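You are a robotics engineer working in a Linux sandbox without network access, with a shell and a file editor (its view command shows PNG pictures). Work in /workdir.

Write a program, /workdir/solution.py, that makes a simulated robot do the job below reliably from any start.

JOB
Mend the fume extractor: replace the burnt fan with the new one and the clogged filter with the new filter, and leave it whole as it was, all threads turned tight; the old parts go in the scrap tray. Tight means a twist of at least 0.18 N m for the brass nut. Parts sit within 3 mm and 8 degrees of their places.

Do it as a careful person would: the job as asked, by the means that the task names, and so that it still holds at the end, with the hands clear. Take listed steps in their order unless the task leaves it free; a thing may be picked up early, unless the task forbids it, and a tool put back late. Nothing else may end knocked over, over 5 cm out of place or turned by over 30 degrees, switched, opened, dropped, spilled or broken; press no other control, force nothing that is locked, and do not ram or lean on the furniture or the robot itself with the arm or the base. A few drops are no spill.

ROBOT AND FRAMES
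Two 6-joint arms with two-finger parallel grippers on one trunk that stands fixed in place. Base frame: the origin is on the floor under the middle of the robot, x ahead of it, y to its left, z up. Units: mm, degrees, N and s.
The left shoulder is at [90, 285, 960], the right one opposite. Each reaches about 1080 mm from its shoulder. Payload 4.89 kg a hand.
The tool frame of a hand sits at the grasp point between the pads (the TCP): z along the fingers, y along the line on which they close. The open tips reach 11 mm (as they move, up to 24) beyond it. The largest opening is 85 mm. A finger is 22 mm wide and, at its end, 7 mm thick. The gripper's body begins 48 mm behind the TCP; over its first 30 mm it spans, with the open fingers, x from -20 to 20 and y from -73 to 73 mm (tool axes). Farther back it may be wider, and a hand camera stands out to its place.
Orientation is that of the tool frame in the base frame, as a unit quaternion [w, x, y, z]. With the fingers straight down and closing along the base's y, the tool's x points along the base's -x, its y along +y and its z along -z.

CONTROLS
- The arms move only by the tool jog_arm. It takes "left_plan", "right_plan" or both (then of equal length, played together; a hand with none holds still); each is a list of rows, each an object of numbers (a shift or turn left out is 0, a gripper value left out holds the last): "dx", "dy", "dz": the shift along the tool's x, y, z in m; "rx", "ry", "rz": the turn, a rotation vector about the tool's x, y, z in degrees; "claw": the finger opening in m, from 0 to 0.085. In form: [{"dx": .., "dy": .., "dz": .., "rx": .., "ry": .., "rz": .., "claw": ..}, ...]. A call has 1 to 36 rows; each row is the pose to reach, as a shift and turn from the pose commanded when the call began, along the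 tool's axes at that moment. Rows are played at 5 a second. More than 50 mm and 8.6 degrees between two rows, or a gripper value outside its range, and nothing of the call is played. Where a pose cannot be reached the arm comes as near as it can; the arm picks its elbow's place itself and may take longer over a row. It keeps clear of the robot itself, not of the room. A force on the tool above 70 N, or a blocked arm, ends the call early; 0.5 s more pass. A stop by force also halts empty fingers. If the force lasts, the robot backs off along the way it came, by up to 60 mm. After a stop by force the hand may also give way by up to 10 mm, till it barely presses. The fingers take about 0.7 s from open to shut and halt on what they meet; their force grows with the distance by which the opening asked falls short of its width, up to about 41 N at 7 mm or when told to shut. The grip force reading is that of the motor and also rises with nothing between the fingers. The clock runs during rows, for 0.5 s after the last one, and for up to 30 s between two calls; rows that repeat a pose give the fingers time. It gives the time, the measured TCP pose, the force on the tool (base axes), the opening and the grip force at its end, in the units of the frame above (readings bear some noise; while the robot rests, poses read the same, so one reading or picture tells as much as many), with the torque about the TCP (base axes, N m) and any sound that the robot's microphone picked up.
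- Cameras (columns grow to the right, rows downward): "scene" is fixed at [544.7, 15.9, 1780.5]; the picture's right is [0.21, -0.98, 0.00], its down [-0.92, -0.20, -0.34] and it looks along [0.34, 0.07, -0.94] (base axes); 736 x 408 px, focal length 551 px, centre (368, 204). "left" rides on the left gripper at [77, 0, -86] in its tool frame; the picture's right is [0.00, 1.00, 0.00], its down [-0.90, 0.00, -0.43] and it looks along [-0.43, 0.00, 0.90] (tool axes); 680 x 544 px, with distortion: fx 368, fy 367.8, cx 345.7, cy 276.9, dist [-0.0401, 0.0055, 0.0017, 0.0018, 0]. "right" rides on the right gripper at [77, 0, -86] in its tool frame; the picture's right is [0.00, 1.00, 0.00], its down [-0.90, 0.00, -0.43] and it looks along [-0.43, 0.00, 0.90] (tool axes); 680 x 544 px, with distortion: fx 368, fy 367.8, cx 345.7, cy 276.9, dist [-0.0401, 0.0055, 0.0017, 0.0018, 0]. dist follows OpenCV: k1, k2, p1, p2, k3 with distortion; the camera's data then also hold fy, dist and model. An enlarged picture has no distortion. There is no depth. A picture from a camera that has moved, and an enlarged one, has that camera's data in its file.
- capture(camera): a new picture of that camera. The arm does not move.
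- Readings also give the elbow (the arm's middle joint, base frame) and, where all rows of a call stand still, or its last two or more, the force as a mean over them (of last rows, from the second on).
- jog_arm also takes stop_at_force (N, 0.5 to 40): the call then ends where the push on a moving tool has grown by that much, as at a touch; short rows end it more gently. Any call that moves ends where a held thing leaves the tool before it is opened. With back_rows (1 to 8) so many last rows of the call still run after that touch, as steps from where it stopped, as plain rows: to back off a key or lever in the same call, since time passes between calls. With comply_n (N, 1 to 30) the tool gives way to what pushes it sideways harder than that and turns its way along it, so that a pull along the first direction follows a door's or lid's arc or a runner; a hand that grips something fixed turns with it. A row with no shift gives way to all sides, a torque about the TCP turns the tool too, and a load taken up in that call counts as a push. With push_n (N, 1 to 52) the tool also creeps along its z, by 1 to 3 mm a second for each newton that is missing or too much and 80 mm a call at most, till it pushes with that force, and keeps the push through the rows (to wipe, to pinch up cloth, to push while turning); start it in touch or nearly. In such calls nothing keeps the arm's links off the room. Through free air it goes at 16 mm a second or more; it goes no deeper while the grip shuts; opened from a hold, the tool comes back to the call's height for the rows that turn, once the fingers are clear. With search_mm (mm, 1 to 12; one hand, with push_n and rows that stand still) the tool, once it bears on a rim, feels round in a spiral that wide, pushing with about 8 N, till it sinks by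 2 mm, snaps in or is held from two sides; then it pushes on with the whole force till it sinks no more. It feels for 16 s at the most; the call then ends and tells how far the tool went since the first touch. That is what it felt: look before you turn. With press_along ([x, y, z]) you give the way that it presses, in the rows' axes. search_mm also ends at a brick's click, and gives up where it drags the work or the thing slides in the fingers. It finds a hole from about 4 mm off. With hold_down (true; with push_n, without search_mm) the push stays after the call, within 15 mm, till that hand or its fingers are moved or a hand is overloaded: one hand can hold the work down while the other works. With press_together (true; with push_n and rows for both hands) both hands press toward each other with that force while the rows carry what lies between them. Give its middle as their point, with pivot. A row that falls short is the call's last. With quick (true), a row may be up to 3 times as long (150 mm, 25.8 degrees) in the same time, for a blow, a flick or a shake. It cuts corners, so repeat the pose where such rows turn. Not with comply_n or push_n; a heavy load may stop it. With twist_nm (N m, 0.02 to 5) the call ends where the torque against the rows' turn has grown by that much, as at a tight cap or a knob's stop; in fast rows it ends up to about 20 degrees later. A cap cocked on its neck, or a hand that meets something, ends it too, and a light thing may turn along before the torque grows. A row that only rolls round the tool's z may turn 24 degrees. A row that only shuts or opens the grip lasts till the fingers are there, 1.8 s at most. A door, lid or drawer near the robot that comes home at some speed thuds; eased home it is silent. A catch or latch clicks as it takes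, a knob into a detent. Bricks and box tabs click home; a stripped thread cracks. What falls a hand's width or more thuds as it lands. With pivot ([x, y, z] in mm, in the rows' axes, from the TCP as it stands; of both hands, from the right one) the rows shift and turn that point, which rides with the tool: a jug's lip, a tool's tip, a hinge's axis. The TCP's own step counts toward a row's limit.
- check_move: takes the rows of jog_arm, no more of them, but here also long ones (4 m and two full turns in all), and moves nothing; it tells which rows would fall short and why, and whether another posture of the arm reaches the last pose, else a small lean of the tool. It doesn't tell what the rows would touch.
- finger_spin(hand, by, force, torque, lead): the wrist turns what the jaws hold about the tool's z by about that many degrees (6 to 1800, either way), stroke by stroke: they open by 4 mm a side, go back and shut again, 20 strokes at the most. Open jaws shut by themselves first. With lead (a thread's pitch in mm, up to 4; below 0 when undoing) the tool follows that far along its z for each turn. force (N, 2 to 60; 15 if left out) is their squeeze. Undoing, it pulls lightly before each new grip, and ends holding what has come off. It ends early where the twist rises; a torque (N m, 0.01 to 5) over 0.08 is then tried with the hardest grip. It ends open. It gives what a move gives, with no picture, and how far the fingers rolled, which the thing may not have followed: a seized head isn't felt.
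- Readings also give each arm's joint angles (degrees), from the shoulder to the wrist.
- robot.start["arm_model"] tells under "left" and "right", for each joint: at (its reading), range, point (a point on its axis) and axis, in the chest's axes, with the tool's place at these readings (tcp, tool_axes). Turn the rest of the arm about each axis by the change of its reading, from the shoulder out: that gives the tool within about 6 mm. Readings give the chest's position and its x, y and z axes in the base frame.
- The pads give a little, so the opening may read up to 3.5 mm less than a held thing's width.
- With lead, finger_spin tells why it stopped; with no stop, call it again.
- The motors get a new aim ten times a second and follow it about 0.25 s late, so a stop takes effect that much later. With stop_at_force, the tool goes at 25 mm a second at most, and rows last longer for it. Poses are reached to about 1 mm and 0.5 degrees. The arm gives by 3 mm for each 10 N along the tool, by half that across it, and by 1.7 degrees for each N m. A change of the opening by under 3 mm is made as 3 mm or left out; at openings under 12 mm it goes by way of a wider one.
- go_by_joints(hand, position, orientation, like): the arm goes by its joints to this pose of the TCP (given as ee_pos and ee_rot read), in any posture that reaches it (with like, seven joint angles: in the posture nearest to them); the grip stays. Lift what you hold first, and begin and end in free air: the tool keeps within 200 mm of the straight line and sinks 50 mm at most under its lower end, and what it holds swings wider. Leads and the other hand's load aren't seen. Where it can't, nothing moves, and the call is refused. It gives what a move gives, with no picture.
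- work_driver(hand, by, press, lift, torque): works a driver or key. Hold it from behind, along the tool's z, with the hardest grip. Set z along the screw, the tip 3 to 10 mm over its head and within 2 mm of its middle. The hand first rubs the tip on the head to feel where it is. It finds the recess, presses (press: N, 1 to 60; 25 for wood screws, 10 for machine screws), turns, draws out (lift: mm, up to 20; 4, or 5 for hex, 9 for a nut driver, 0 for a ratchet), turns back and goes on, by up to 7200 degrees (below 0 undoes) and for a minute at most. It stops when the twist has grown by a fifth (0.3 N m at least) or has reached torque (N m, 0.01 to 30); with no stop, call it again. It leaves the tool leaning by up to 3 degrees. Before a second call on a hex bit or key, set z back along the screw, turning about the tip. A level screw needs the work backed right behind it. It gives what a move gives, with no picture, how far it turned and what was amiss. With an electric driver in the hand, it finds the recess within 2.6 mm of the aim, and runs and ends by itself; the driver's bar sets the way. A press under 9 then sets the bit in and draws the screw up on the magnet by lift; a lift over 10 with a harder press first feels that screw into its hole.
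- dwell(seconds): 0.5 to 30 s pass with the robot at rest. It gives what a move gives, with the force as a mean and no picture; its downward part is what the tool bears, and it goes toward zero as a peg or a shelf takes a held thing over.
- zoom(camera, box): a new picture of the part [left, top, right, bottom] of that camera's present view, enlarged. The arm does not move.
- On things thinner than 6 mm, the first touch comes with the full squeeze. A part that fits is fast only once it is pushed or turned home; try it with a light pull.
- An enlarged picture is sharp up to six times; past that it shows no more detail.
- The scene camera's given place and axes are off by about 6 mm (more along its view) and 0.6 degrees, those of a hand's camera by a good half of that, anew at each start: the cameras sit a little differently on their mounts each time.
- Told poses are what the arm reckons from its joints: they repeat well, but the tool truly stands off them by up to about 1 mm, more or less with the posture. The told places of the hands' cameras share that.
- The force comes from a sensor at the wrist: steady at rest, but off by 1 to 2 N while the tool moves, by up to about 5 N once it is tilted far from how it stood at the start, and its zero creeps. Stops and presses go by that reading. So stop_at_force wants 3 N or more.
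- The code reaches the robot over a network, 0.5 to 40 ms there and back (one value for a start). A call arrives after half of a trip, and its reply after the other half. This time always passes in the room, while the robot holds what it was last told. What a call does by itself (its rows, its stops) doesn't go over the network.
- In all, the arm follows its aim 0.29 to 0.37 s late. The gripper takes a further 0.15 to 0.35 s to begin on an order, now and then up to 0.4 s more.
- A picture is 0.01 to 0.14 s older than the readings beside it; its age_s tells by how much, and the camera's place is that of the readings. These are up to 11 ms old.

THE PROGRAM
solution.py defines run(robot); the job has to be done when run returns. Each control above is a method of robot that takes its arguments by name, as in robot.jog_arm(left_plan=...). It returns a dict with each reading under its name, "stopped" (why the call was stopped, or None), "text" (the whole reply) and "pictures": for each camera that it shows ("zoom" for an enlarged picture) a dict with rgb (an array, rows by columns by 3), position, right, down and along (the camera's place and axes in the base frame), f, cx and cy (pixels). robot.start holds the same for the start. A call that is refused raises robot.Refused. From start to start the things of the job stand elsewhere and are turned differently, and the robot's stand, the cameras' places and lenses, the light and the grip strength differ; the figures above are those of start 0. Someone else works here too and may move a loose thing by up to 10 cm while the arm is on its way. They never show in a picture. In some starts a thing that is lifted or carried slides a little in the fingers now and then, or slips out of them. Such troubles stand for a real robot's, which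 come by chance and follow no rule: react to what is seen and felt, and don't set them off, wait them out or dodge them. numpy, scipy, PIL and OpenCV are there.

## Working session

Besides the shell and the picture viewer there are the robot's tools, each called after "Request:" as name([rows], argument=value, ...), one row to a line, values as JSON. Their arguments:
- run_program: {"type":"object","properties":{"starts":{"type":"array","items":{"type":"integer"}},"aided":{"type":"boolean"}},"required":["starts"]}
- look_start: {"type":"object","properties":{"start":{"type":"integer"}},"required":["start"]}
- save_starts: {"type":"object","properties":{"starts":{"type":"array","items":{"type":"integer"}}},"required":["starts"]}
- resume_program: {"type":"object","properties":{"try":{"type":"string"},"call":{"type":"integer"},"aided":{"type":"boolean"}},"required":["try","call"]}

Start 0 reads:
t: 0.0
left_ee_pos: [680.5, 421.8, 1042.2]
left_ee_rot: [0.0, 0.0, 1.0, 0.0]
left_contact_force: [0.0, 0.0, 0.0]
left_moment: [0.0, 0.0, 0.0]
left_gripper_width: 85.0
left_grasp_force: 0.0
left_joint angles: [-12.6, 16.8, 0.0, 85.5, 102.2, 90.0, -12.7]
left_elbow: [180.8, 439.9, 1367.0]
right_ee_pos: [627.2, -241.4, 1123.6]
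right_ee_rot: [0.0, 0.0, 1.0, 0.0]
right_contact_force: [0.0, 0.0, 0.0]
right_moment: [0.0, 0.0, 0.0]
right_gripper_width: 85.0
right_grasp_force: 0.0
right_joint angles: [4.5, 11.9, 0.0, 79.6, 91.6, 90.0, 4.5]
right_elbow: [146.9, -406.1, 1376.0]
chest position: [0.0, 0.0, 959.9]
chest axes: [[1.0, -0.0002, 0.0], [0.0002, 1.0, 0.0], [0.0, 0.0, 1.0]]
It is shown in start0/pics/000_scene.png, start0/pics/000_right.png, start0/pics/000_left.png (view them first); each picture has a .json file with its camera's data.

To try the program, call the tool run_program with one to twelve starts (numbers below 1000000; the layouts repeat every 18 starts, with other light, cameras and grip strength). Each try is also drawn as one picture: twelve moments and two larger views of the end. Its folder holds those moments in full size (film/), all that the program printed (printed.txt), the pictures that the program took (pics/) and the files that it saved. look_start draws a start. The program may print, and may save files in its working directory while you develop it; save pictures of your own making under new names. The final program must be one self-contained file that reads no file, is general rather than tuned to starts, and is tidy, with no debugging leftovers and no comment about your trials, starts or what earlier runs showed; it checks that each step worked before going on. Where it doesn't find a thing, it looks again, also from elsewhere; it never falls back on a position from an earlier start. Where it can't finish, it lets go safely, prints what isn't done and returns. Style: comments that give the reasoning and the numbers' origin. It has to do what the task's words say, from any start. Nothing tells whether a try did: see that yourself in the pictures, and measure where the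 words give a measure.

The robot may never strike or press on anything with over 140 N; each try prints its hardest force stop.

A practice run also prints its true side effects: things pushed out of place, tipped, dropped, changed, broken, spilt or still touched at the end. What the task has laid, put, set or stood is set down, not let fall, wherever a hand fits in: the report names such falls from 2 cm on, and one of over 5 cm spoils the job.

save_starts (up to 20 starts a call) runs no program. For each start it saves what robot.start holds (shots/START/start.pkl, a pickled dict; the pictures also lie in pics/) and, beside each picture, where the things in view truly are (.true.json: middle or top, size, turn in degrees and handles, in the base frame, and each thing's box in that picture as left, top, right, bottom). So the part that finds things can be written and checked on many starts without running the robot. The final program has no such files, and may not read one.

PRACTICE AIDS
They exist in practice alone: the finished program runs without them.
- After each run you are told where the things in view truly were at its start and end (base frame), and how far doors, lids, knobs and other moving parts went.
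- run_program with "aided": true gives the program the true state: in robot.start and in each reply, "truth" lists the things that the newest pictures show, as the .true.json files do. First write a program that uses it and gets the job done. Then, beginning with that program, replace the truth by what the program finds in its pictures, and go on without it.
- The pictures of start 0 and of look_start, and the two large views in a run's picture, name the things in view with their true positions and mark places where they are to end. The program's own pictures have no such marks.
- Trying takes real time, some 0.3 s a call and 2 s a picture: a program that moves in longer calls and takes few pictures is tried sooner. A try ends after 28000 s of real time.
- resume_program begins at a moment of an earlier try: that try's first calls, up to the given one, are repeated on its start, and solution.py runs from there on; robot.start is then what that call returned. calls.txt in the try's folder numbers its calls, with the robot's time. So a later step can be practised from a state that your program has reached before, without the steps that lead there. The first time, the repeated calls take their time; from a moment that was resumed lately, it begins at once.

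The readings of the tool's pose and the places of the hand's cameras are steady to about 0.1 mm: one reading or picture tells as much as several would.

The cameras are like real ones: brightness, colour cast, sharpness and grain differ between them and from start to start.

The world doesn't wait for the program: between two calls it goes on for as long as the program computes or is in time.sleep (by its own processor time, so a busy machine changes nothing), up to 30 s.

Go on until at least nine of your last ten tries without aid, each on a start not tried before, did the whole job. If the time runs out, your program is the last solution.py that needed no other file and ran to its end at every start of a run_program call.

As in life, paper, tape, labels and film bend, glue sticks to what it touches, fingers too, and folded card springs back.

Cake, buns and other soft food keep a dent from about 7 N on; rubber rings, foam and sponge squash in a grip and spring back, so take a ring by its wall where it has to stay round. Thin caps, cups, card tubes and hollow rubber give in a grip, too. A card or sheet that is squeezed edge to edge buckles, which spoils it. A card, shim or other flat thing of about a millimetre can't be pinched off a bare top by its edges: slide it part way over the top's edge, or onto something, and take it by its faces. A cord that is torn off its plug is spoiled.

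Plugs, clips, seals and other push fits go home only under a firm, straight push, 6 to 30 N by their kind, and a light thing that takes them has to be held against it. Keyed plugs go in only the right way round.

```bash
cd /workdir; ls -laR . | head -50; cat start0/pics/*.json; nproc; python3 -c "import cv2, scipy, numpy; print(cv2.__version__, scipy.__version__, numpy.__version__)"
```

```text
.:
total 16
drwxr-xr-x  4 agent agent 4096 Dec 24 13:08 .
drwxr-xr-x 22 root  root  4096 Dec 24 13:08 ..
drwxr-xr-x  2 agent agent 4096 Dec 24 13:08 pics
drwxr-xr-x  3 agent agent 4096 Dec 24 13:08 start0

./pics:
total 8
drwxr-xr-x 2 agent agent 4096 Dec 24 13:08 .
drwxr-xr-x 4 agent agent 4096 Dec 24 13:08 ..

./start0:
total 12
drwxr-xr-x 3 agent agent 4096 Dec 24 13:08 .
drwxr-xr-x 4 agent agent 4096 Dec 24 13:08 ..
drwxr-xr-x 2 agent agent 4096 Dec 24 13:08 pics

./start0/pics:
total 1432
drwxr-xr-x 2 agent agent   4096 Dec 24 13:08 .
drwxr-xr-x 3 agent agent   4096 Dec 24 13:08 ..
-rw-r--r-- 1 agent agent    273 Jan  1  1970 000_left.json
-rw-r--r-- 1 agent agent 471223 Jan  1  1970 000_left.png
-rw-r--r-- 1 agent agent    273 Jan  1  1970 000_right.json
-rw-r--r-- 1 agent agent 481402 Jan  1  1970 000_right.png
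-rw-r--r-- 1 agent agent    193 Jan  1  1970 000_scene.json
-rw-r--r-- 1 agent agent 485000 Jan  1  1970 000_scene.png
{"position": [603.9, 421.4, 1128.6], "right": [0.0008, 1.0, -0.0013], "down": [0.9017, -0.0002, 0.4325], "along": [0.4325, -0.0016, -0.9017], "f": 368.0, "cx": 345.7, "cy": 276.9, "fy": 367.8, "dist": [-0.0401, 0.0055, 0.0017, 0.0018, 0], "model": "radial", "age_s": 0.093}{"position": [550.1, -240.7, 1209.7], "right": [0.0013, 1.0, -0.0016], "down": [0.9017, -0.0005, 0.4324], "along": [0.4324, -0.002, -0.9017], "f": 368.0, "cx": 345.7, "cy": 276.9, "fy": 367.8, "dist": [-0.0401, 0.0055, 0.0017, 0.0018, 0], "model": "radial", "age_s": 0.117}{"position": [544.7, 15.9, 1780.5], "right": [0.2138, -0.9769, 0.0], "down": [-0.9176, -0.2008, -0.3431], "along": [0.3351, 0.0733, -0.9393], "f": 550.7, "cx": 368.0, "cy": 204.0, "age_s": 0.1}2
4.12.0 1.16.1 2.3.5
```

View /workdir/start0/pics/000_scene.png

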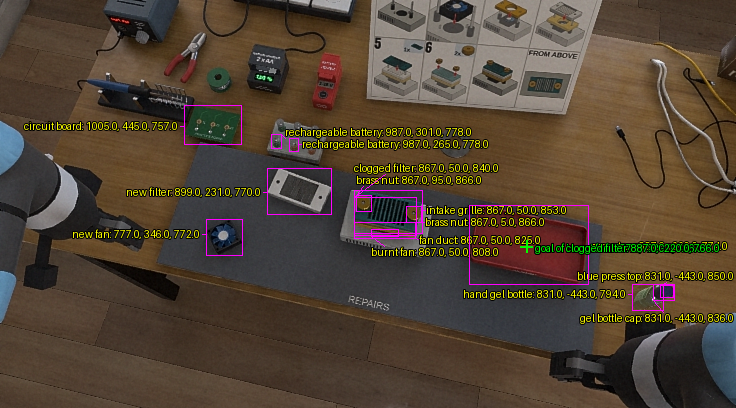

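View /workdir/start0/pics/000_right.png

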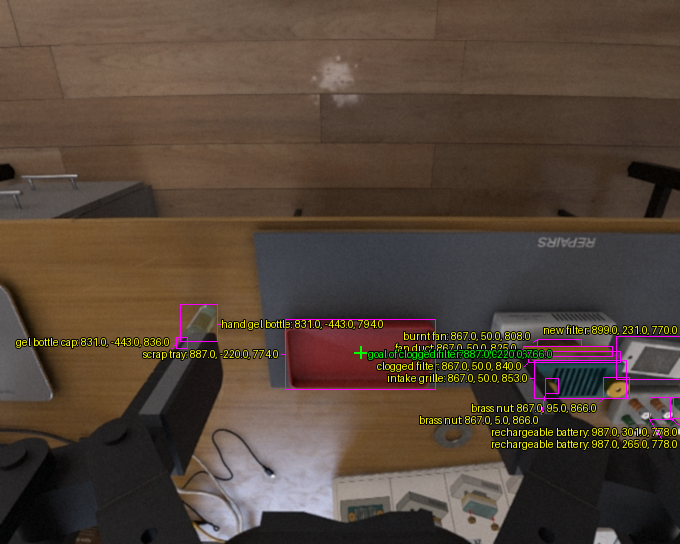

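View /workdir/start0/pics/000_left.png

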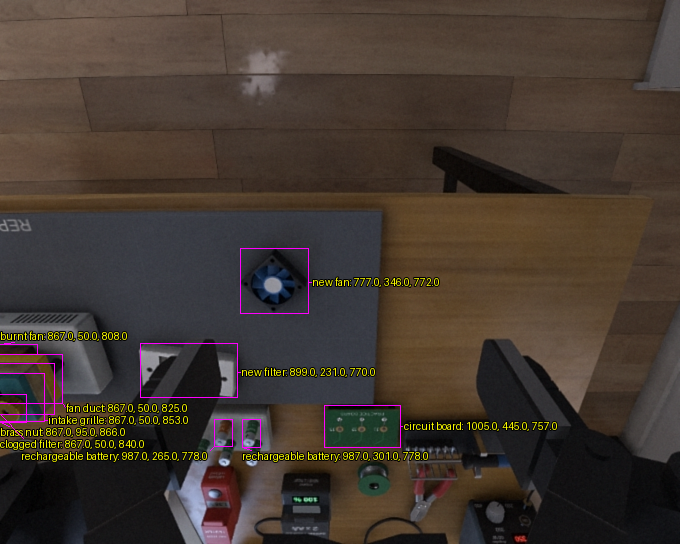

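Request:
save_starts(starts=[0,1,2,3,4,5,6,7,8,9,10,11,12,13,14,15,16,17])

```text
shots/0: start.pkl, pics/000_scene.true.json, pics/000_right.true.json, pics/000_left.true.json
shots/1: start.pkl, pics/000_scene.true.json, pics/000_right.true.json, pics/000_left.true.json
shots/2: start.pkl, pics/000_scene.true.json, pics/000_right.true.json, pics/000_left.true.json
shots/3: start.pkl, pics/000_scene.true.json, pics/000_right.true.json, pics/000_left.true.json
shots/4: start.pkl, pics/000_scene.true.json, pics/000_right.true.json, pics/000_left.true.json
shots/5: start.pkl, pics/000_scene.true.json, pics/000_right.true.json, pics/000_left.true.json
shots/6: start.pkl, pics/000_scene.true.json, pics/000_right.true.json, pics/000_left.true.json
shots/7: start.pkl, pics/000_scene.true.json, pics/000_right.true.json, pics/000_left.true.json
shots/8: start.pkl, pics/000_scene.true.json, pics/000_right.true.json, pics/000_left.true.json
shots/9: start.pkl, pics/000_scene.true.json, pics/000_right.true.json, pics/000_left.true.json
shots/10: start.pkl, pics/000_scene.true.json, pics/000_right.true.json, pics/000_left.true.json
shots/11: start.pkl, pics/000_scene.true.json, pics/000_right.true.json, pics/000_left.true.json
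shots/12: start.pkl, pics/000_scene.true.json, pics/000_right.true.json, pics/000_left.true.json
shots/13: start.pkl, pics/000_scene.true.json, pics/000_right.true.json, pics/000_left.true.json
shots/14: start.pkl, pics/000_scene.true.json, pics/000_right.true.json, pics/000_left.true.json
shots/15: start.pkl, pics/000_scene.true.json, pics/000_right.true.json, pics/000_left.true.json
shots/16: start.pkl, pics/000_scene.true.json, pics/000_right.true.json, pics/000_left.true.json
shots/17: start.pkl, pics/000_scene.true.json, pics/000_right.true.json, pics/000_left.true.json
```

```bash
cd /workdir; ls shots/0/pics; cat shots/0/pics/000_scene.true.json; python3 -c "
import pickle
d=pickle.load(open('shots/0/start.pkl','rb'))
for k,v in d.items():
    if k=='pictures':
        for c,p in v.items(): print(c,{kk:(vv if kk!='rgb' else vv.shape) for kk,vv in p.items()})
    else: print(k,v)
"
```

```text
000_left.json
000_left.png
000_left.true.json
000_right.json
000_right.png
000_right.true.json
000_scene.json
000_scene.png
000_scene.true.json
{"time_s": 0.0, "things": [{"name": "new fan", "centre": [777.0, 346.0, 772.0], "size": [50.0, 50.0, 20.0], "yaw": -139.0, "tilt": 0, "foot_top_z": [762.0, 782.0], "box": [206, 219, 242, 255]}, {"name": "fan duct", "centre": [867.0, 50.0, 825.0], "size": [112.0, 56.0, 14.0], "yaw": -90.0, "tilt": 0, "foot_top_z": [818.0, 832.0], "box": [354, 222, 415, 238]}, {"name": "new filter", "centre": [899.0, 231.0, 770.0], "size": [112.0, 56.0, 16.0], "yaw": -99.0, "tilt": 0, "foot_top_z": [762.0, 778.0], "box": [267, 168, 331, 214]}, {"name": "intake grille", "centre": [867.0, 50.0, 853.0], "size": [112.0, 56.0, 10.0], "yaw": -90.0, "tilt": 0, "foot_top_z": [848.0, 858.0], "box": [354, 190, 422, 233]}, {"name": "brass nut", "centre": [867.0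, 95.0, 866.0], "size": [26.0, 26.0, 15.0], "yaw": -90.0, "tilt": 0, "foot_top_z": [858.0, 873.0], "box": [356, 195, 371, 211]}, {"name": "brass nut", "centre": [867.0, 5.0, 866.0], "size": [26.0, 26.0, 15.0], "yaw": -90.0, "tilt": 0, "foot_top_z": [858.0, 873.0], "box": [406, 206, 421, 222]}, {"name": "burnt fan", "centre": [867.0, 50.0, 808.0], "size": [50.0, 50.0, 20.0], "yaw": -90.0, "tilt": 0, "foot_top_z": [798.0, 818.0], "box": [371, 229, 398, 236]}, {"name": "clogged filter", "centre": [867.0, 50.0, 840.0], "size": [112.0, 56.0, 16.0], "yaw": -90.0, "tilt": 0, "foot_top_z": [832.0, 848.0], "box": [354, 197, 416, 235]}, {"name": "scrap", "top": [887.0, -220.0, 766.0], "size": [204.0, 104.0], "yaw": -90.0}, {"name": "blue press top", "centre": [831.0, -443.0, 850.0], "handles": [[834.0, -437.0, 852.0]], "moves": "turns", "axis": [-0.9, 0.44, 0.0], "pivot": [831.0, -443.0, 849.0], "now": 0.0, "shut_open": [0.0, 20.0], "box": [660, 285, 673, 297]}, {"name": "gel bottle cap", "centre": [831.0, -443.0, 836.0], "size": [23.0, 23.0, 20.0], "yaw": 154.0, "tilt": 0, "foot_top_z": [826.0, 846.0], "box": [653, 284, 674, 300]}, {"name": "rechargeable battery", "centre": [987.0, 301.0, 778.0], "size": [14.0, 14.0, 50.0], "yaw": 21.0, "tilt": 0, "foot_top_z": [753.0, 803.0], "box": [271, 134, 281, 148]}, {"name": "circuit board", "centre": [1005.0, 445.0, 757.0], "size": [100.0, 70.0, 15.0], "yaw": -90.0, "tilt": 0, "foot_top_z": [750.0, 765.0], "box": [184, 105, 241, 144]}, {"name": "rechargeable battery", "centre": [987.0, 265.0, 778.0], "size": [14.0, 14.0, 50.0], "yaw": 58.0, "tilt": 0, "foot_top_z": [753.0, 803.0], "box": [289, 138, 298, 151]}, {"name": "hand gel bottle", "centre": [831.0, -443.0, 794.0], "size": [38.0, 25.0, 89.0], "yaw": 154.0, "tilt": 0, "foot_top_z": [750.0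, 839.0], "box": [632, 284, 663, 310]}, {"name": "scrap tray", "centre": [887.0, -220.0, 774.0], "size": [210.0, 110.0, 24.0], "yaw": -90.0, "tilt": 0, "foot_top_z": [762.0, 786.0], "box": [469, 205, 588, 284]}]}stopped None
text t: 0.0
left_ee_pos: [680.5, 421.8, 1042.2]
left_ee_rot: [0.0, 0.0, 1.0, 0.0]
left_contact_force: [0.0, 0.0, 0.0]
left_moment: [0.0, 0.0, 0.0]
left_gripper_width: 85.0
left_grasp_force: 0.0
left_joint angles: [-12.6, 16.8, 0.0, 85.5, 102.2, 90.0, -12.7]
left_elbow: [180.8, 439.9, 1367.0]
right_ee_pos: [627.2, -241.4, 1123.6]
right_ee_rot: [0.0, 0.0, 1.0, 0.0]
right_contact_force: [0.0, 0.0, 0.0]
right_moment: [0.0, 0.0, 0.0]
right_gripper_width: 85.0
right_grasp_force: 0.0
right_joint angles: [4.5, 11.9, 0.0, 79.6, 91.6, 90.0, 4.5]
right_elbow: [146.9, -406.1, 1376.0]
chest position: [0.0, 0.0, 959.9]
chest axes: [[1.0, -0.0002, 0.0], [0.0002, 1.0, 0.0], [0.0, 0.0, 1.0]]
t 0.0
left_ee_pos [680.5, 421.8, 1042.2]
left_ee_rot [0.0, 0.0, 1.0, 0.0]
left_contact_force [0.0, 0.0, 0.0]
left_moment [0.0, 0.0, 0.0]
left_gripper_width 85.0
left_grasp_force 0.0
left_joint angles [-12.6, 16.8, 0.0, 85.5, 102.2, 90.0, -12.7]
left_elbow [180.8, 439.9, 1367.0]
right_ee_pos [627.2, -241.4, 1123.6]
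right_ee_rot [0.0, 0.0, 1.0, 0.0]
right_contact_force [0.0, 0.0, 0.0]
right_moment [0.0, 0.0, 0.0]
right_gripper_width 85.0
right_grasp_force 0.0
right_joint angles [4.5, 11.9, 0.0, 79.6, 91.6, 90.0, 4.5]
right_elbow [146.9, -406.1, 1376.0]
chest position [0.0, 0.0, 959.9]
chest axes [[1.0, -0.0002, 0.0], [0.0002, 1.0, 0.0], [0.0, 0.0, 1.0]]
scene {'position': array([ 544.7,   15.9, 1780.5]), 'right': array([ 0.2138, -0.9769,  0.    ]), 'down': array([-0.9176, -0.2008, -0.3431]), 'along': array([ 0.3351,  0.0733, -0.9393]), 'f': 550.7, 'cx': 368.0, 'cy': 204.0, 'age_s': 0.1, 'rgb': (408, 736, 3)}
right {'position': array([ 550.1, -240.7, 1209.7]), 'right': array([ 0.0013,  1.    , -0.0016]), 'down': array([ 9.017e-01, -5.000e-04,  4.324e-01]), 'along': array([ 0.4324, -0.002 , -0.9017]), 'f': 368.0, 'cx': 345.7, 'cy': 276.9, 'fy': 367.8, 'dist': array([-0.0401,  0.0055,  0.0017,  0.0018,  0.    ]), 'model': 'radial', 'age_s': 0.117, 'rgb': (544, 680, 3)}
left {'position': array([ 603.9,  421.4, 1128.6]), 'right': array([ 8.0e-04,  1.0e+00, -1.3e-03]), 'down': array([ 9.017e-01, -2.000e-04,  4.325e-01]), 'along': array([ 0.4325, -0.0016, -0.9017]), 'f': 368.0, 'cx': 345.7, 'cy': 276.9, 'fy': 367.8, 'dist': array([-0.0401,  0.0055,  0.0017,  0.0018,  0.    ]), 'model': 'radial', 'age_s': 0.093, 'rgb': (544, 680, 3)}
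arm_model {'left': {'at': [-12.64, 16.76, 0.0, 85.45, 102.24, 90.01, -12.66], 'range': [[-170.0, 170.0], [-95.0, 112.0], [0.0, 0.0], [2.0, 164.0], [-66.0, 273.0], [-170.0, 170.0], [-175.0, 175.0]], 'point': [[60.0, 420.0, 0.0], [90.2, 285.3, 0.0], [90.2, 285.3, 0.0], [181.1, 440.0, 406.9], [555.0, 523.8, 324.0], [582.8, 399.9, 324.0], [680.4, 421.8, 224.1]], 'axis': [[0.0, 0.0, -1.0], [-0.2188, 0.9758, 0.0], [0.0, 0.0, 0.0], [-0.2188, 0.9758, 0.0], [0.2188, -0.9758, 0.0], [0.9758, 0.2188, 0.0006], [-0.0005, -0.0003, 1.0]], 'slides': [False, False, False, False, False, False, False], 'tcp': [680.5, 421.8, 82.1], 'tool_axes': [[-1.0, 0.0003, -0.0005], [0.0003, 1.0, 0.0003], [0.0005, 0.0003, -1.0]]}, 'right': {'at': [4.46, 11.87, 0.0, 79.65, 91.56, 90.0, 4.49], 'range': [[-170.0, 170.0], [-95.0, 112.0], [0.0, 0.0], [2.0, 164.0], [-66.0, 273.0], [-170.0, 170.0], [-175.0, 175.0]], 'point': [[60.0, -420.0, 0.0], [49.3, -282.4, 0.0], [49.3, -282.4, 0.0], [146.7, -406.2, 415.9], [537.3, -375.7, 405.5], [527.4, -249.1, 405.5], [627.2, -241.3, 305.5]], 'axis': [[0.0, 0.0, 1.0], [-0.0778, 0.997, 0.0], [0.0, 0.0, 0.0], [-0.0778, 0.997, 0.0], [0.0778, -0.997, 0.0], [-0.997, -0.0778, -0.0006], [0.0006, 0.0001, -1.0]], 'slides': [False, False, False, False, False, False, False], 'tcp': [627.3, -241.3, 163.5], 'tool_axes': [[-1.0, 0.0004, -0.0006], [0.0004, 1.0, 0.0001], [0.0006, 0.0001, -1.0]]}}
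```

```bash
cd /workdir; mkdir -p view; python3 -c "
import pickle, numpy as np
from PIL import Image
for g in range(3):
    ims=[pickle.load(open(f'shots/{i}/start.pkl','rb'))['pictures']['scene']['rgb'] for i in range(g*6,g*6+6)]
    print([i.shape for i in ims])
    Image.fromarray(np.vstack([np.hstack(ims[i:i+2]) for i in (0,2,4)])).save(f'view/scenes{g}.png')
"
```

```text
[(408, 736, 3), (408, 736, 3), (408, 736, 3), (408, 736, 3), (408, 736, 3), (408, 736, 3)]
[(408, 736, 3), (408, 736, 3), (408, 736, 3), (408, 736, 3), (408, 736, 3), (408, 736, 3)]
[(408, 736, 3), (408, 736, 3), (408, 736, 3), (408, 736, 3), (408, 736, 3), (408, 736, 3)]
```

View /workdir/view/scenes0.png

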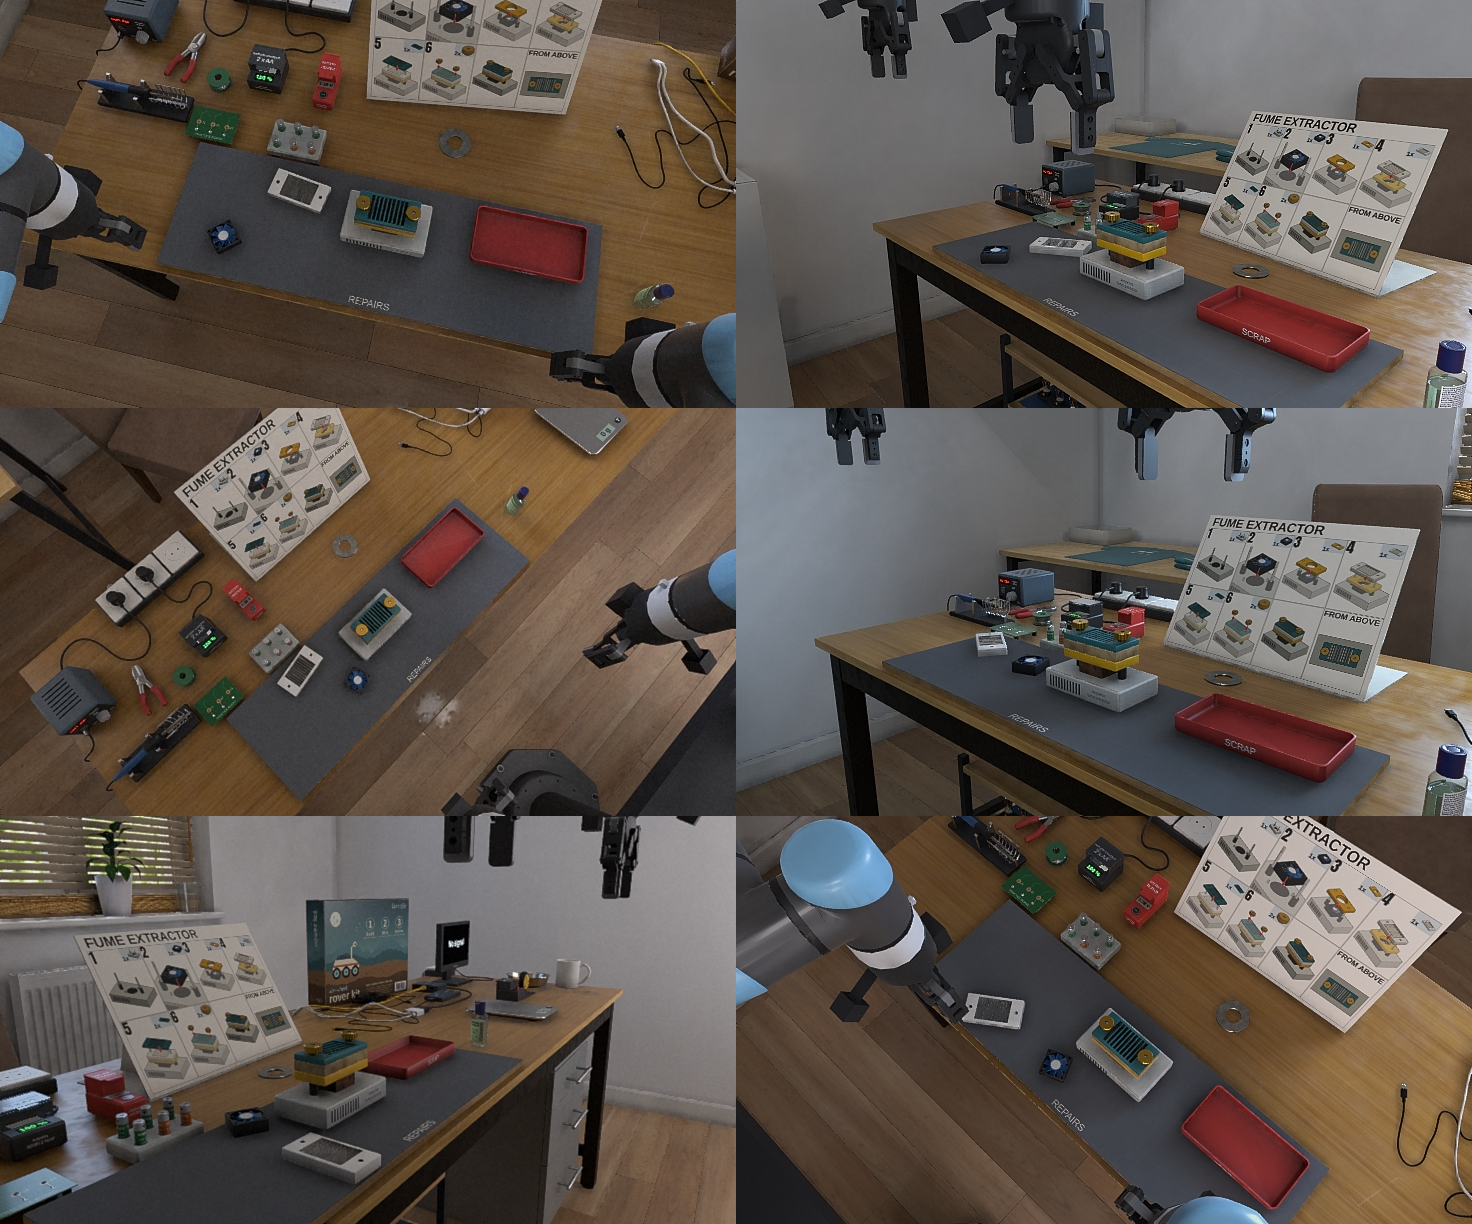

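View /workdir/view/scenes1.png

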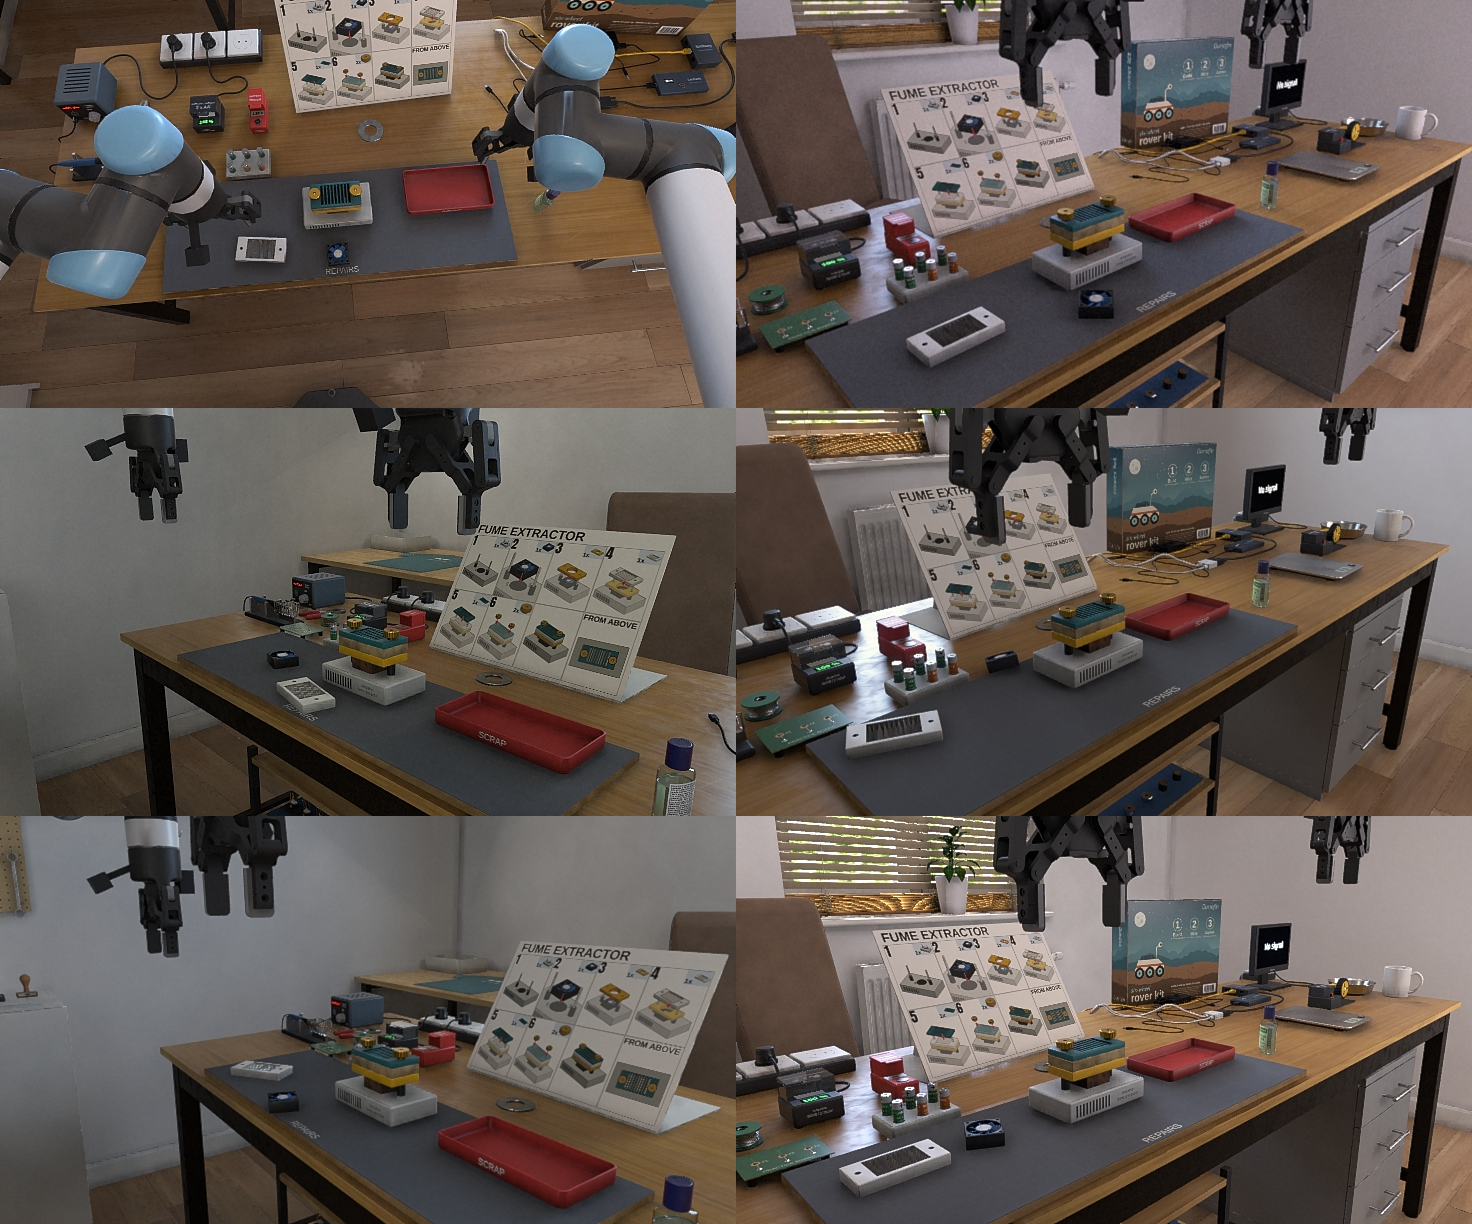

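View /workdir/view/scenes2.png

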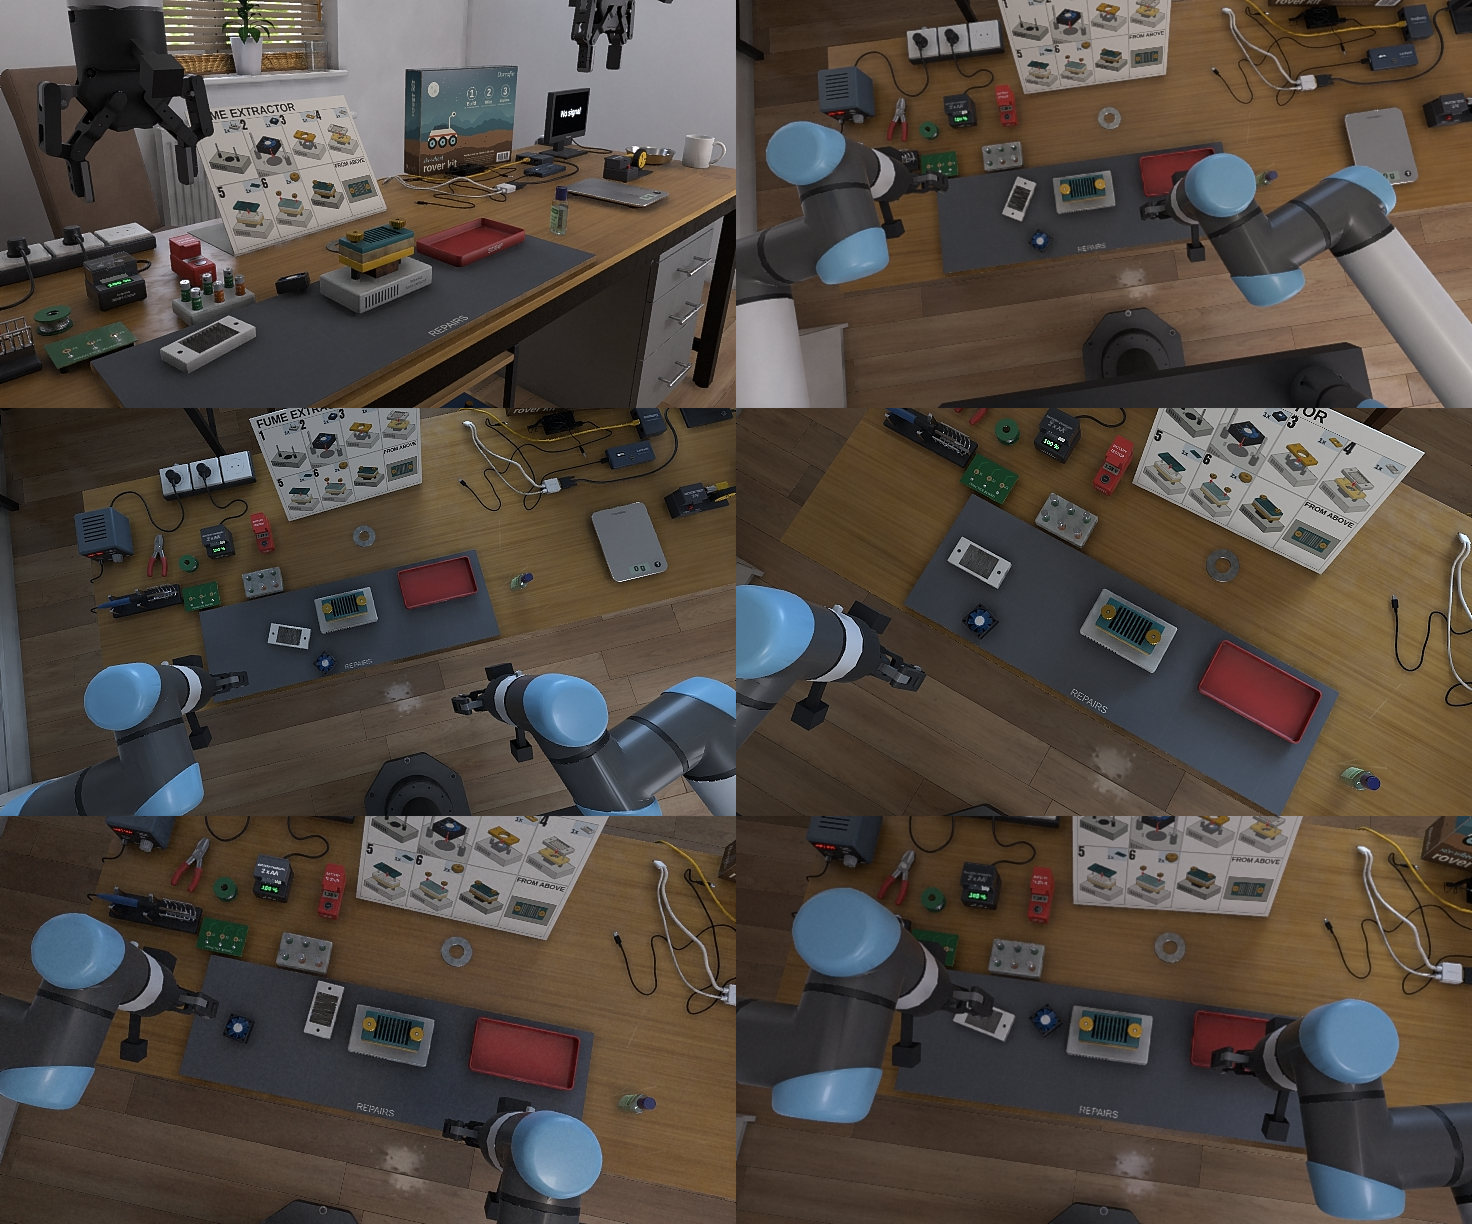

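```bash
cd /workdir; python3 -c "
import json,pickle
for i in range(18):
    d=pickle.load(open(f'shots/{i}/start.pkl','rb'))
    T={}
    for c in ('scene','left','right'):
        for t in json.load(open(f'shots/{i}/pics/000_{c}.true.json'))['things']:
            T[(t['name'],tuple(t.get('centre',t.get('top'))))]=t
    print('==',i,d['left_ee_pos'],d['right_ee_pos'],d['chest position'],d['pictures']['scene']['position'], d['pictures']['scene']['f'])
    oth=[]
    for (n,c),t in sorted(T.items()):
        if any(k in n for k in ('fan','filter','grille','nut','scrap tray')): print('  ',n,[int(x) for x in c],[int(x) for x in t.get('size')],int(t.get('yaw')),end=';')
        else: oth.append(n)
    print()
"
```

```text
== 0 [680.5, 421.8, 1042.2] [627.2, -241.4, 1123.6] [0.0, 0.0, 959.9] [ 544.7   15.9 1780.5] 550.7
   brass nut [867, 5, 866] [26, 26, 15] -90;   brass nut [867, 95, 866] [26, 26, 15] -90;   burnt fan [867, 50, 808] [50, 50, 20] -90;   clogged filter [867, 50, 840] [112, 56, 16] -90;   fan duct [867, 50, 825] [112, 56, 14] -90;   intake grille [867, 50, 853] [112, 56, 10] -90;   new fan [777, 346, 772] [50, 50, 20] -139;   new filter [899, 231, 770] [112, 56, 16] -99;   scrap tray [887, -220, 774] [210, 110, 24] -90;
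== 1 [573.6, 295.7, 1111.4] [495.7, -262.6, 1063.2] [-0.0, 0.1, 959.9] [ 173.6 -684.5 1133.4] 560.5
   brass nut [817, -95, 866] [26, 26, 15] -90;   brass nut [817, -5, 866] [26, 26, 15] -90;   burnt fan [817, -50, 808] [50, 50, 20] -90;   clogged filter [817, -50, 840] [112, 56, 16] -90;   fan duct [817, -50, 825] [112, 56, 14] -90;   intake grille [817, -50, 853] [112, 56, 10] -90;   new fan [706, 200, 772] [50, 50, 20] -132;   new filter [827, 155, 770] [112, 56, 16] 122;
== 2 [515.5, 220.2, 1081.0] [541.2, -146.0, 1122.9] [-0.1, 0.0, 959.9] [ 728.9  213.4 1773.7] 412.9
   brass nut [867, 5, 866] [26, 26, 15] -90;   brass nut [867, 95, 866] [26, 26, 15] -90;   burnt fan [867, 50, 808] [50, 50, 20] -90;   clogged filter [867, 50, 840] [112, 56, 16] -90;   fan duct [867, 50, 825] [112, 56, 14] -90;   intake grille [867, 50, 853] [112, 56, 10] -90;   new fan [802, 176, 772] [50, 50, 20] 106;   new filter [917, 257, 770] [112, 56, 16] -79;
== 3 [602.6, 260.8, 1129.4] [627.4, -332.4, 1112.7] [-0.2, -0.0, 960.0] [ 200.9 -616.  1113.1] 560.5
   brass nut [817, -95, 866] [26, 26, 15] -90;   brass nut [817, -5, 866] [26, 26, 15] -90;   burnt fan [817, -50, 808] [50, 50, 20] -90;   clogged filter [817, -50, 840] [112, 56, 16] -90;   fan duct [817, -50, 825] [112, 56, 14] -90;   intake grille [817, -50, 853] [112, 56, 10] -90;   new fan [809, 113, 772] [50, 50, 20] -162;   new filter [840, 274, 770] [112, 56, 16] 57;   scrap tray [837, -320, 774] [210, 110, 24] -90;
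== 4 [561.9, 246.8, 1119.9] [529.7, -182.8, 1086.6] [-0.0, 0.0, 960.0] [ 384.5  697.4 1094.1] 560.5
   brass nut [867, 5, 866] [26, 26, 15] -90;   brass nut [867, 95, 866] [26, 26, 15] -90;   burnt fan [867, 50, 808] [50, 50, 20] -90;   clogged filter [867, 50, 840] [112, 56, 16] -90;   fan duct [867, 50, 825] [112, 56, 14] -90;   intake grille [867, 50, 853] [112, 56, 10] -90;   new fan [922, 178, 772] [50, 50, 20] -29;   new filter [762, 195, 770] [112, 56, 16] 179;
== 5 [528.9, 186.9, 1114.5] [506.6, -239.5, 1137.8] [-0.0, 0.1, 960.2] [ 477.3 -172.8 1788.4] 560.5
   brass nut [717, -45, 866] [26, 26, 15] -90;   brass nut [717, 45, 866] [26, 26, 15] -90;   burnt fan [717, 0, 808] [50, 50, 20] -90;   clogged filter [717, 0, 840] [112, 56, 16] -90;   fan duct [717, 0, 825] [112, 56, 14] -90;   intake grille [717, 0, 853] [112, 56, 10] -90;   new fan [616, 80, 772] [50, 50, 20] 22;   new filter [613, 246, 770] [112, 56, 16] 124;   scrap tray [737, -270, 774] [210, 110, 24] -90;
== 6 [554.6, 82.8, 1067.4] [644.4, -426.2, 1036.9] [-0.1, 0.1, 959.8] [ 317.2 -132.6 1752.3] 429.0
   brass nut [667, -145, 866] [26, 26, 15] -90;   brass nut [667, -55, 866] [26, 26, 15] -90;   burnt fan [667, -100, 808] [50, 50, 20] -90;   clogged filter [667, -100, 840] [112, 56, 16] -90;   fan duct [667, -100, 825] [112, 56, 14] -90;   intake grille [667, -100, 853] [112, 56, 10] -90;   new fan [551, -93, 772] [50, 50, 20] 2;   new filter [579, 83, 770] [112, 56, 16] -97;   scrap tray [687, -370, 774] [210, 110, 24] -90;
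== 7 [527.9, 187.9, 1093.8] [526.3, -192.3, 1098.6] [-0.1, -0.1, 959.9] [  85.9  553.7 1185. ] 560.5
   brass nut [717, -45, 866] [26, 26, 15] -90;   brass nut [717, 45, 866] [26, 26, 15] -90;   burnt fan [717, 0, 808] [50, 50, 20] -90;   clogged filter [717, 0, 840] [112, 56, 16] -90;   fan duct [717, 0, 825] [112, 56, 14] -90;   intake grille [717, 0, 853] [112, 56, 10] -90;   new fan [608, 82, 772] [50, 50, 20] -133;   new filter [676, 264, 770] [112, 56, 16] -88;   scrap tray [737, -270, 774] [210, 110, 24] -90;
== 8 [523.2, 201.3, 1055.0] [589.7, -327.4, 1069.4] [-0.2, 0.1, 960.1] [ 150.4 -709.3 1109.7] 560.5
   brass nut [767, -95, 866] [26, 26, 15] -90;   brass nut [767, -5, 866] [26, 26, 15] -90;   burnt fan [767, -50, 808] [50, 50, 20] -90;   clogged filter [767, -50, 840] [112, 56, 16] -90;   fan duct [767, -50, 825] [112, 56, 14] -90;   intake grille [767, -50, 853] [112, 56, 10] -90;   new fan [726, 160, 772] [50, 50, 20] -17;   new filter [652, -12, 770] [112, 56, 16] -103;   scrap tray [787, -320, 774] [210, 110, 24] -90;
== 9 [580.4, 388.2, 1068.9] [562.8, -195.2, 1092.1] [-0.2, -0.1, 959.9] [ 215.9  689.4 1158.8] 560.5
   brass nut [817, 55, 866] [26, 26, 15] -90;   brass nut [817, 145, 866] [26, 26, 15] -90;   burnt fan [817, 100, 808] [50, 50, 20] -90;   clogged filter [817, 100, 840] [112, 56, 16] -90;   fan duct [817, 100, 825] [112, 56, 14] -90;   intake grille [817, 100, 853] [112, 56, 10] -90;   new fan [922, 198, 769] [50, 50, 20] -30;   new filter [841, 425, 770] [112, 56, 16] -114;   scrap tray [837, -170, 774] [210, 110, 24] -90;
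== 10 [580.8, 250.9, 1032.8] [523.4, -200.5, 1101.1] [0.1, 0.2, 960.0] [ 327.8 -674.  1098.3] 560.5
   brass nut [867, 5, 866] [26, 26, 15] -90;   brass nut [867, 95, 866] [26, 26, 15] -90;   burnt fan [867, 50, 808] [50, 50, 20] -90;   clogged filter [867, 50, 840] [112, 56, 16] -90;   fan duct [867, 50, 825] [112, 56, 14] -90;   intake grille [867, 50, 853] [112, 56, 10] -90;   new fan [732, 154, 772] [50, 50, 20] -23;   new filter [783, 350, 770] [112, 56, 16] 122;
== 11 [575.8, 190.8, 1067.8] [567.2, -317.5, 1109.1] [-0.1, 0.1, 960.0] [ 218.1  519.5 1085.4] 560.5
   brass nut [817, -95, 866] [26, 26, 15] -90;   brass nut [817, -5, 866] [26, 26, 15] -90;   burnt fan [817, -50, 808] [50, 50, 20] -90;   clogged filter [817, -50, 840] [112, 56, 16] -90;   fan duct [817, -50, 825] [112, 56, 14] -90;   intake grille [817, -50, 853] [112, 56, 10] -90;   new fan [817, 140, 772] [50, 50, 20] 61;   new filter [817, 261, 770] [112, 56, 16] 90;   scrap tray [837, -320, 774] [210, 110, 24] -90;
== 12 [679.8, 283.9, 1029.5] [580.2, -391.9, 1115.8] [0.0, -0.2, 960.2] [ 162.2  462.5 1155.3] 560.5
   brass nut [767, -145, 866] [26, 26, 15] -90;   brass nut [767, -55, 866] [26, 26, 15] -90;   burnt fan [767, -100, 808] [50, 50, 20] -90;   clogged filter [767, -100, 840] [112, 56, 16] -90;   fan duct [767, -100, 825] [112, 56, 14] -90;   intake grille [767, -100, 853] [112, 56, 10] -90;   new fan [866, -6, 771] [50, 50, 20] -128;   new filter [788, 181, 770] [112, 56, 16] 101;
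== 13 [662.4, 409.3, 1089.6] [554.6, -78.2, 1083.6] [0.1, 0.1, 960.1] [ 496.7   72.9 1803.2] 378.6
   brass nut [667, 55, 866] [26, 26, 15] -90;   brass nut [667, 145, 866] [26, 26, 15] -90;   burnt fan [667, 100, 808] [50, 50, 20] -90;   clogged filter [667, 100, 840] [112, 56, 16] -90;   fan duct [667, 100, 825] [112, 56, 14] -90;   intake grille [667, 100, 853] [112, 56, 10] -90;   new fan [552, 236, 772] [50, 50, 20] -43;   new filter [676, 280, 770] [112, 56, 16] -29;   scrap tray [687, -170, 774] [210, 110, 24] -90;
== 14 [676.9, 371.2, 1077.0] [546.5, -123.3, 1104.5] [-0.0, -0.2, 959.9] [ 631.    91.2 1813.4] 371.2
   brass nut [817, 55, 866] [26, 26, 15] -90;   brass nut [817, 145, 866] [26, 26, 15] -90;   burnt fan [817, 100, 808] [50, 50, 20] -90;   clogged filter [817, 100, 840] [112, 56, 16] -90;   fan duct [817, 100, 825] [112, 56, 14] -90;   intake grille [817, 100, 853] [112, 56, 10] -90;   new fan [688, 188, 772] [50, 50, 20] 36;   new filter [784, 270, 770] [112, 56, 16] -112;
== 15 [587.0, 209.1, 1096.5] [518.5, -213.5, 1099.4] [-0.1, 0.0, 959.9] [ 675.9  -69.7 1820.2] 552.9
   brass nut [817, -95, 866] [26, 26, 15] -90;   brass nut [817, -5, 866] [26, 26, 15] -90;   burnt fan [817, -50, 808] [50, 50, 20] -90;   clogged filter [817, -50, 840] [112, 56, 16] -90;   fan duct [817, -50, 825] [112, 56, 14] -90;   intake grille [817, -50, 853] [112, 56, 10] -90;   new fan [696, 207, 772] [50, 50, 20] 164;   new filter [795, 269, 770] [112, 56, 16] 90;
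== 16 [656.6, 228.9, 1057.6] [560.7, -267.1, 1059.2] [-0.1, -0.0, 959.9] [ 566.1  -91.8 1821.7] 526.2
   brass nut [717, -145, 866] [26, 26, 15] -90;   brass nut [717, -55, 866] [26, 26, 15] -90;   burnt fan [717, -100, 808] [50, 50, 20] -90;   clogged filter [717, -100, 840] [112, 56, 16] -90;   fan duct [717, -100, 825] [112, 56, 14] -90;   intake grille [717, -100, 853] [112, 56, 10] -90;   new fan [669, 209, 772] [50, 50, 20] 173;   new filter [743, 46, 770] [112, 56, 16] -3;   scrap tray [737, -370, 774] [210, 110, 24] -90;
== 17 [624.6, 278.9, 1082.1] [601.9, -169.1, 1037.2] [-0.0, -0.2, 960.0] [ 497.1   41.6 1763.3] 496.1
   brass nut [667, 5, 866] [26, 26, 15] -90;   brass nut [667, 95, 866] [26, 26, 15] -90;   burnt fan [667, 50, 808] [50, 50, 20] -90;   clogged filter [667, 50, 840] [112, 56, 16] -90;   fan duct [667, 50, 825] [112, 56, 14] -90;   intake grille [667, 50, 853] [112, 56, 10] -90;   new fan [681, 182, 772] [50, 50, 20] -44;   new filter [668, 306, 770] [112, 56, 16] 76;   scrap tray [687, -220, 774] [210, 110, 24] -90;
```

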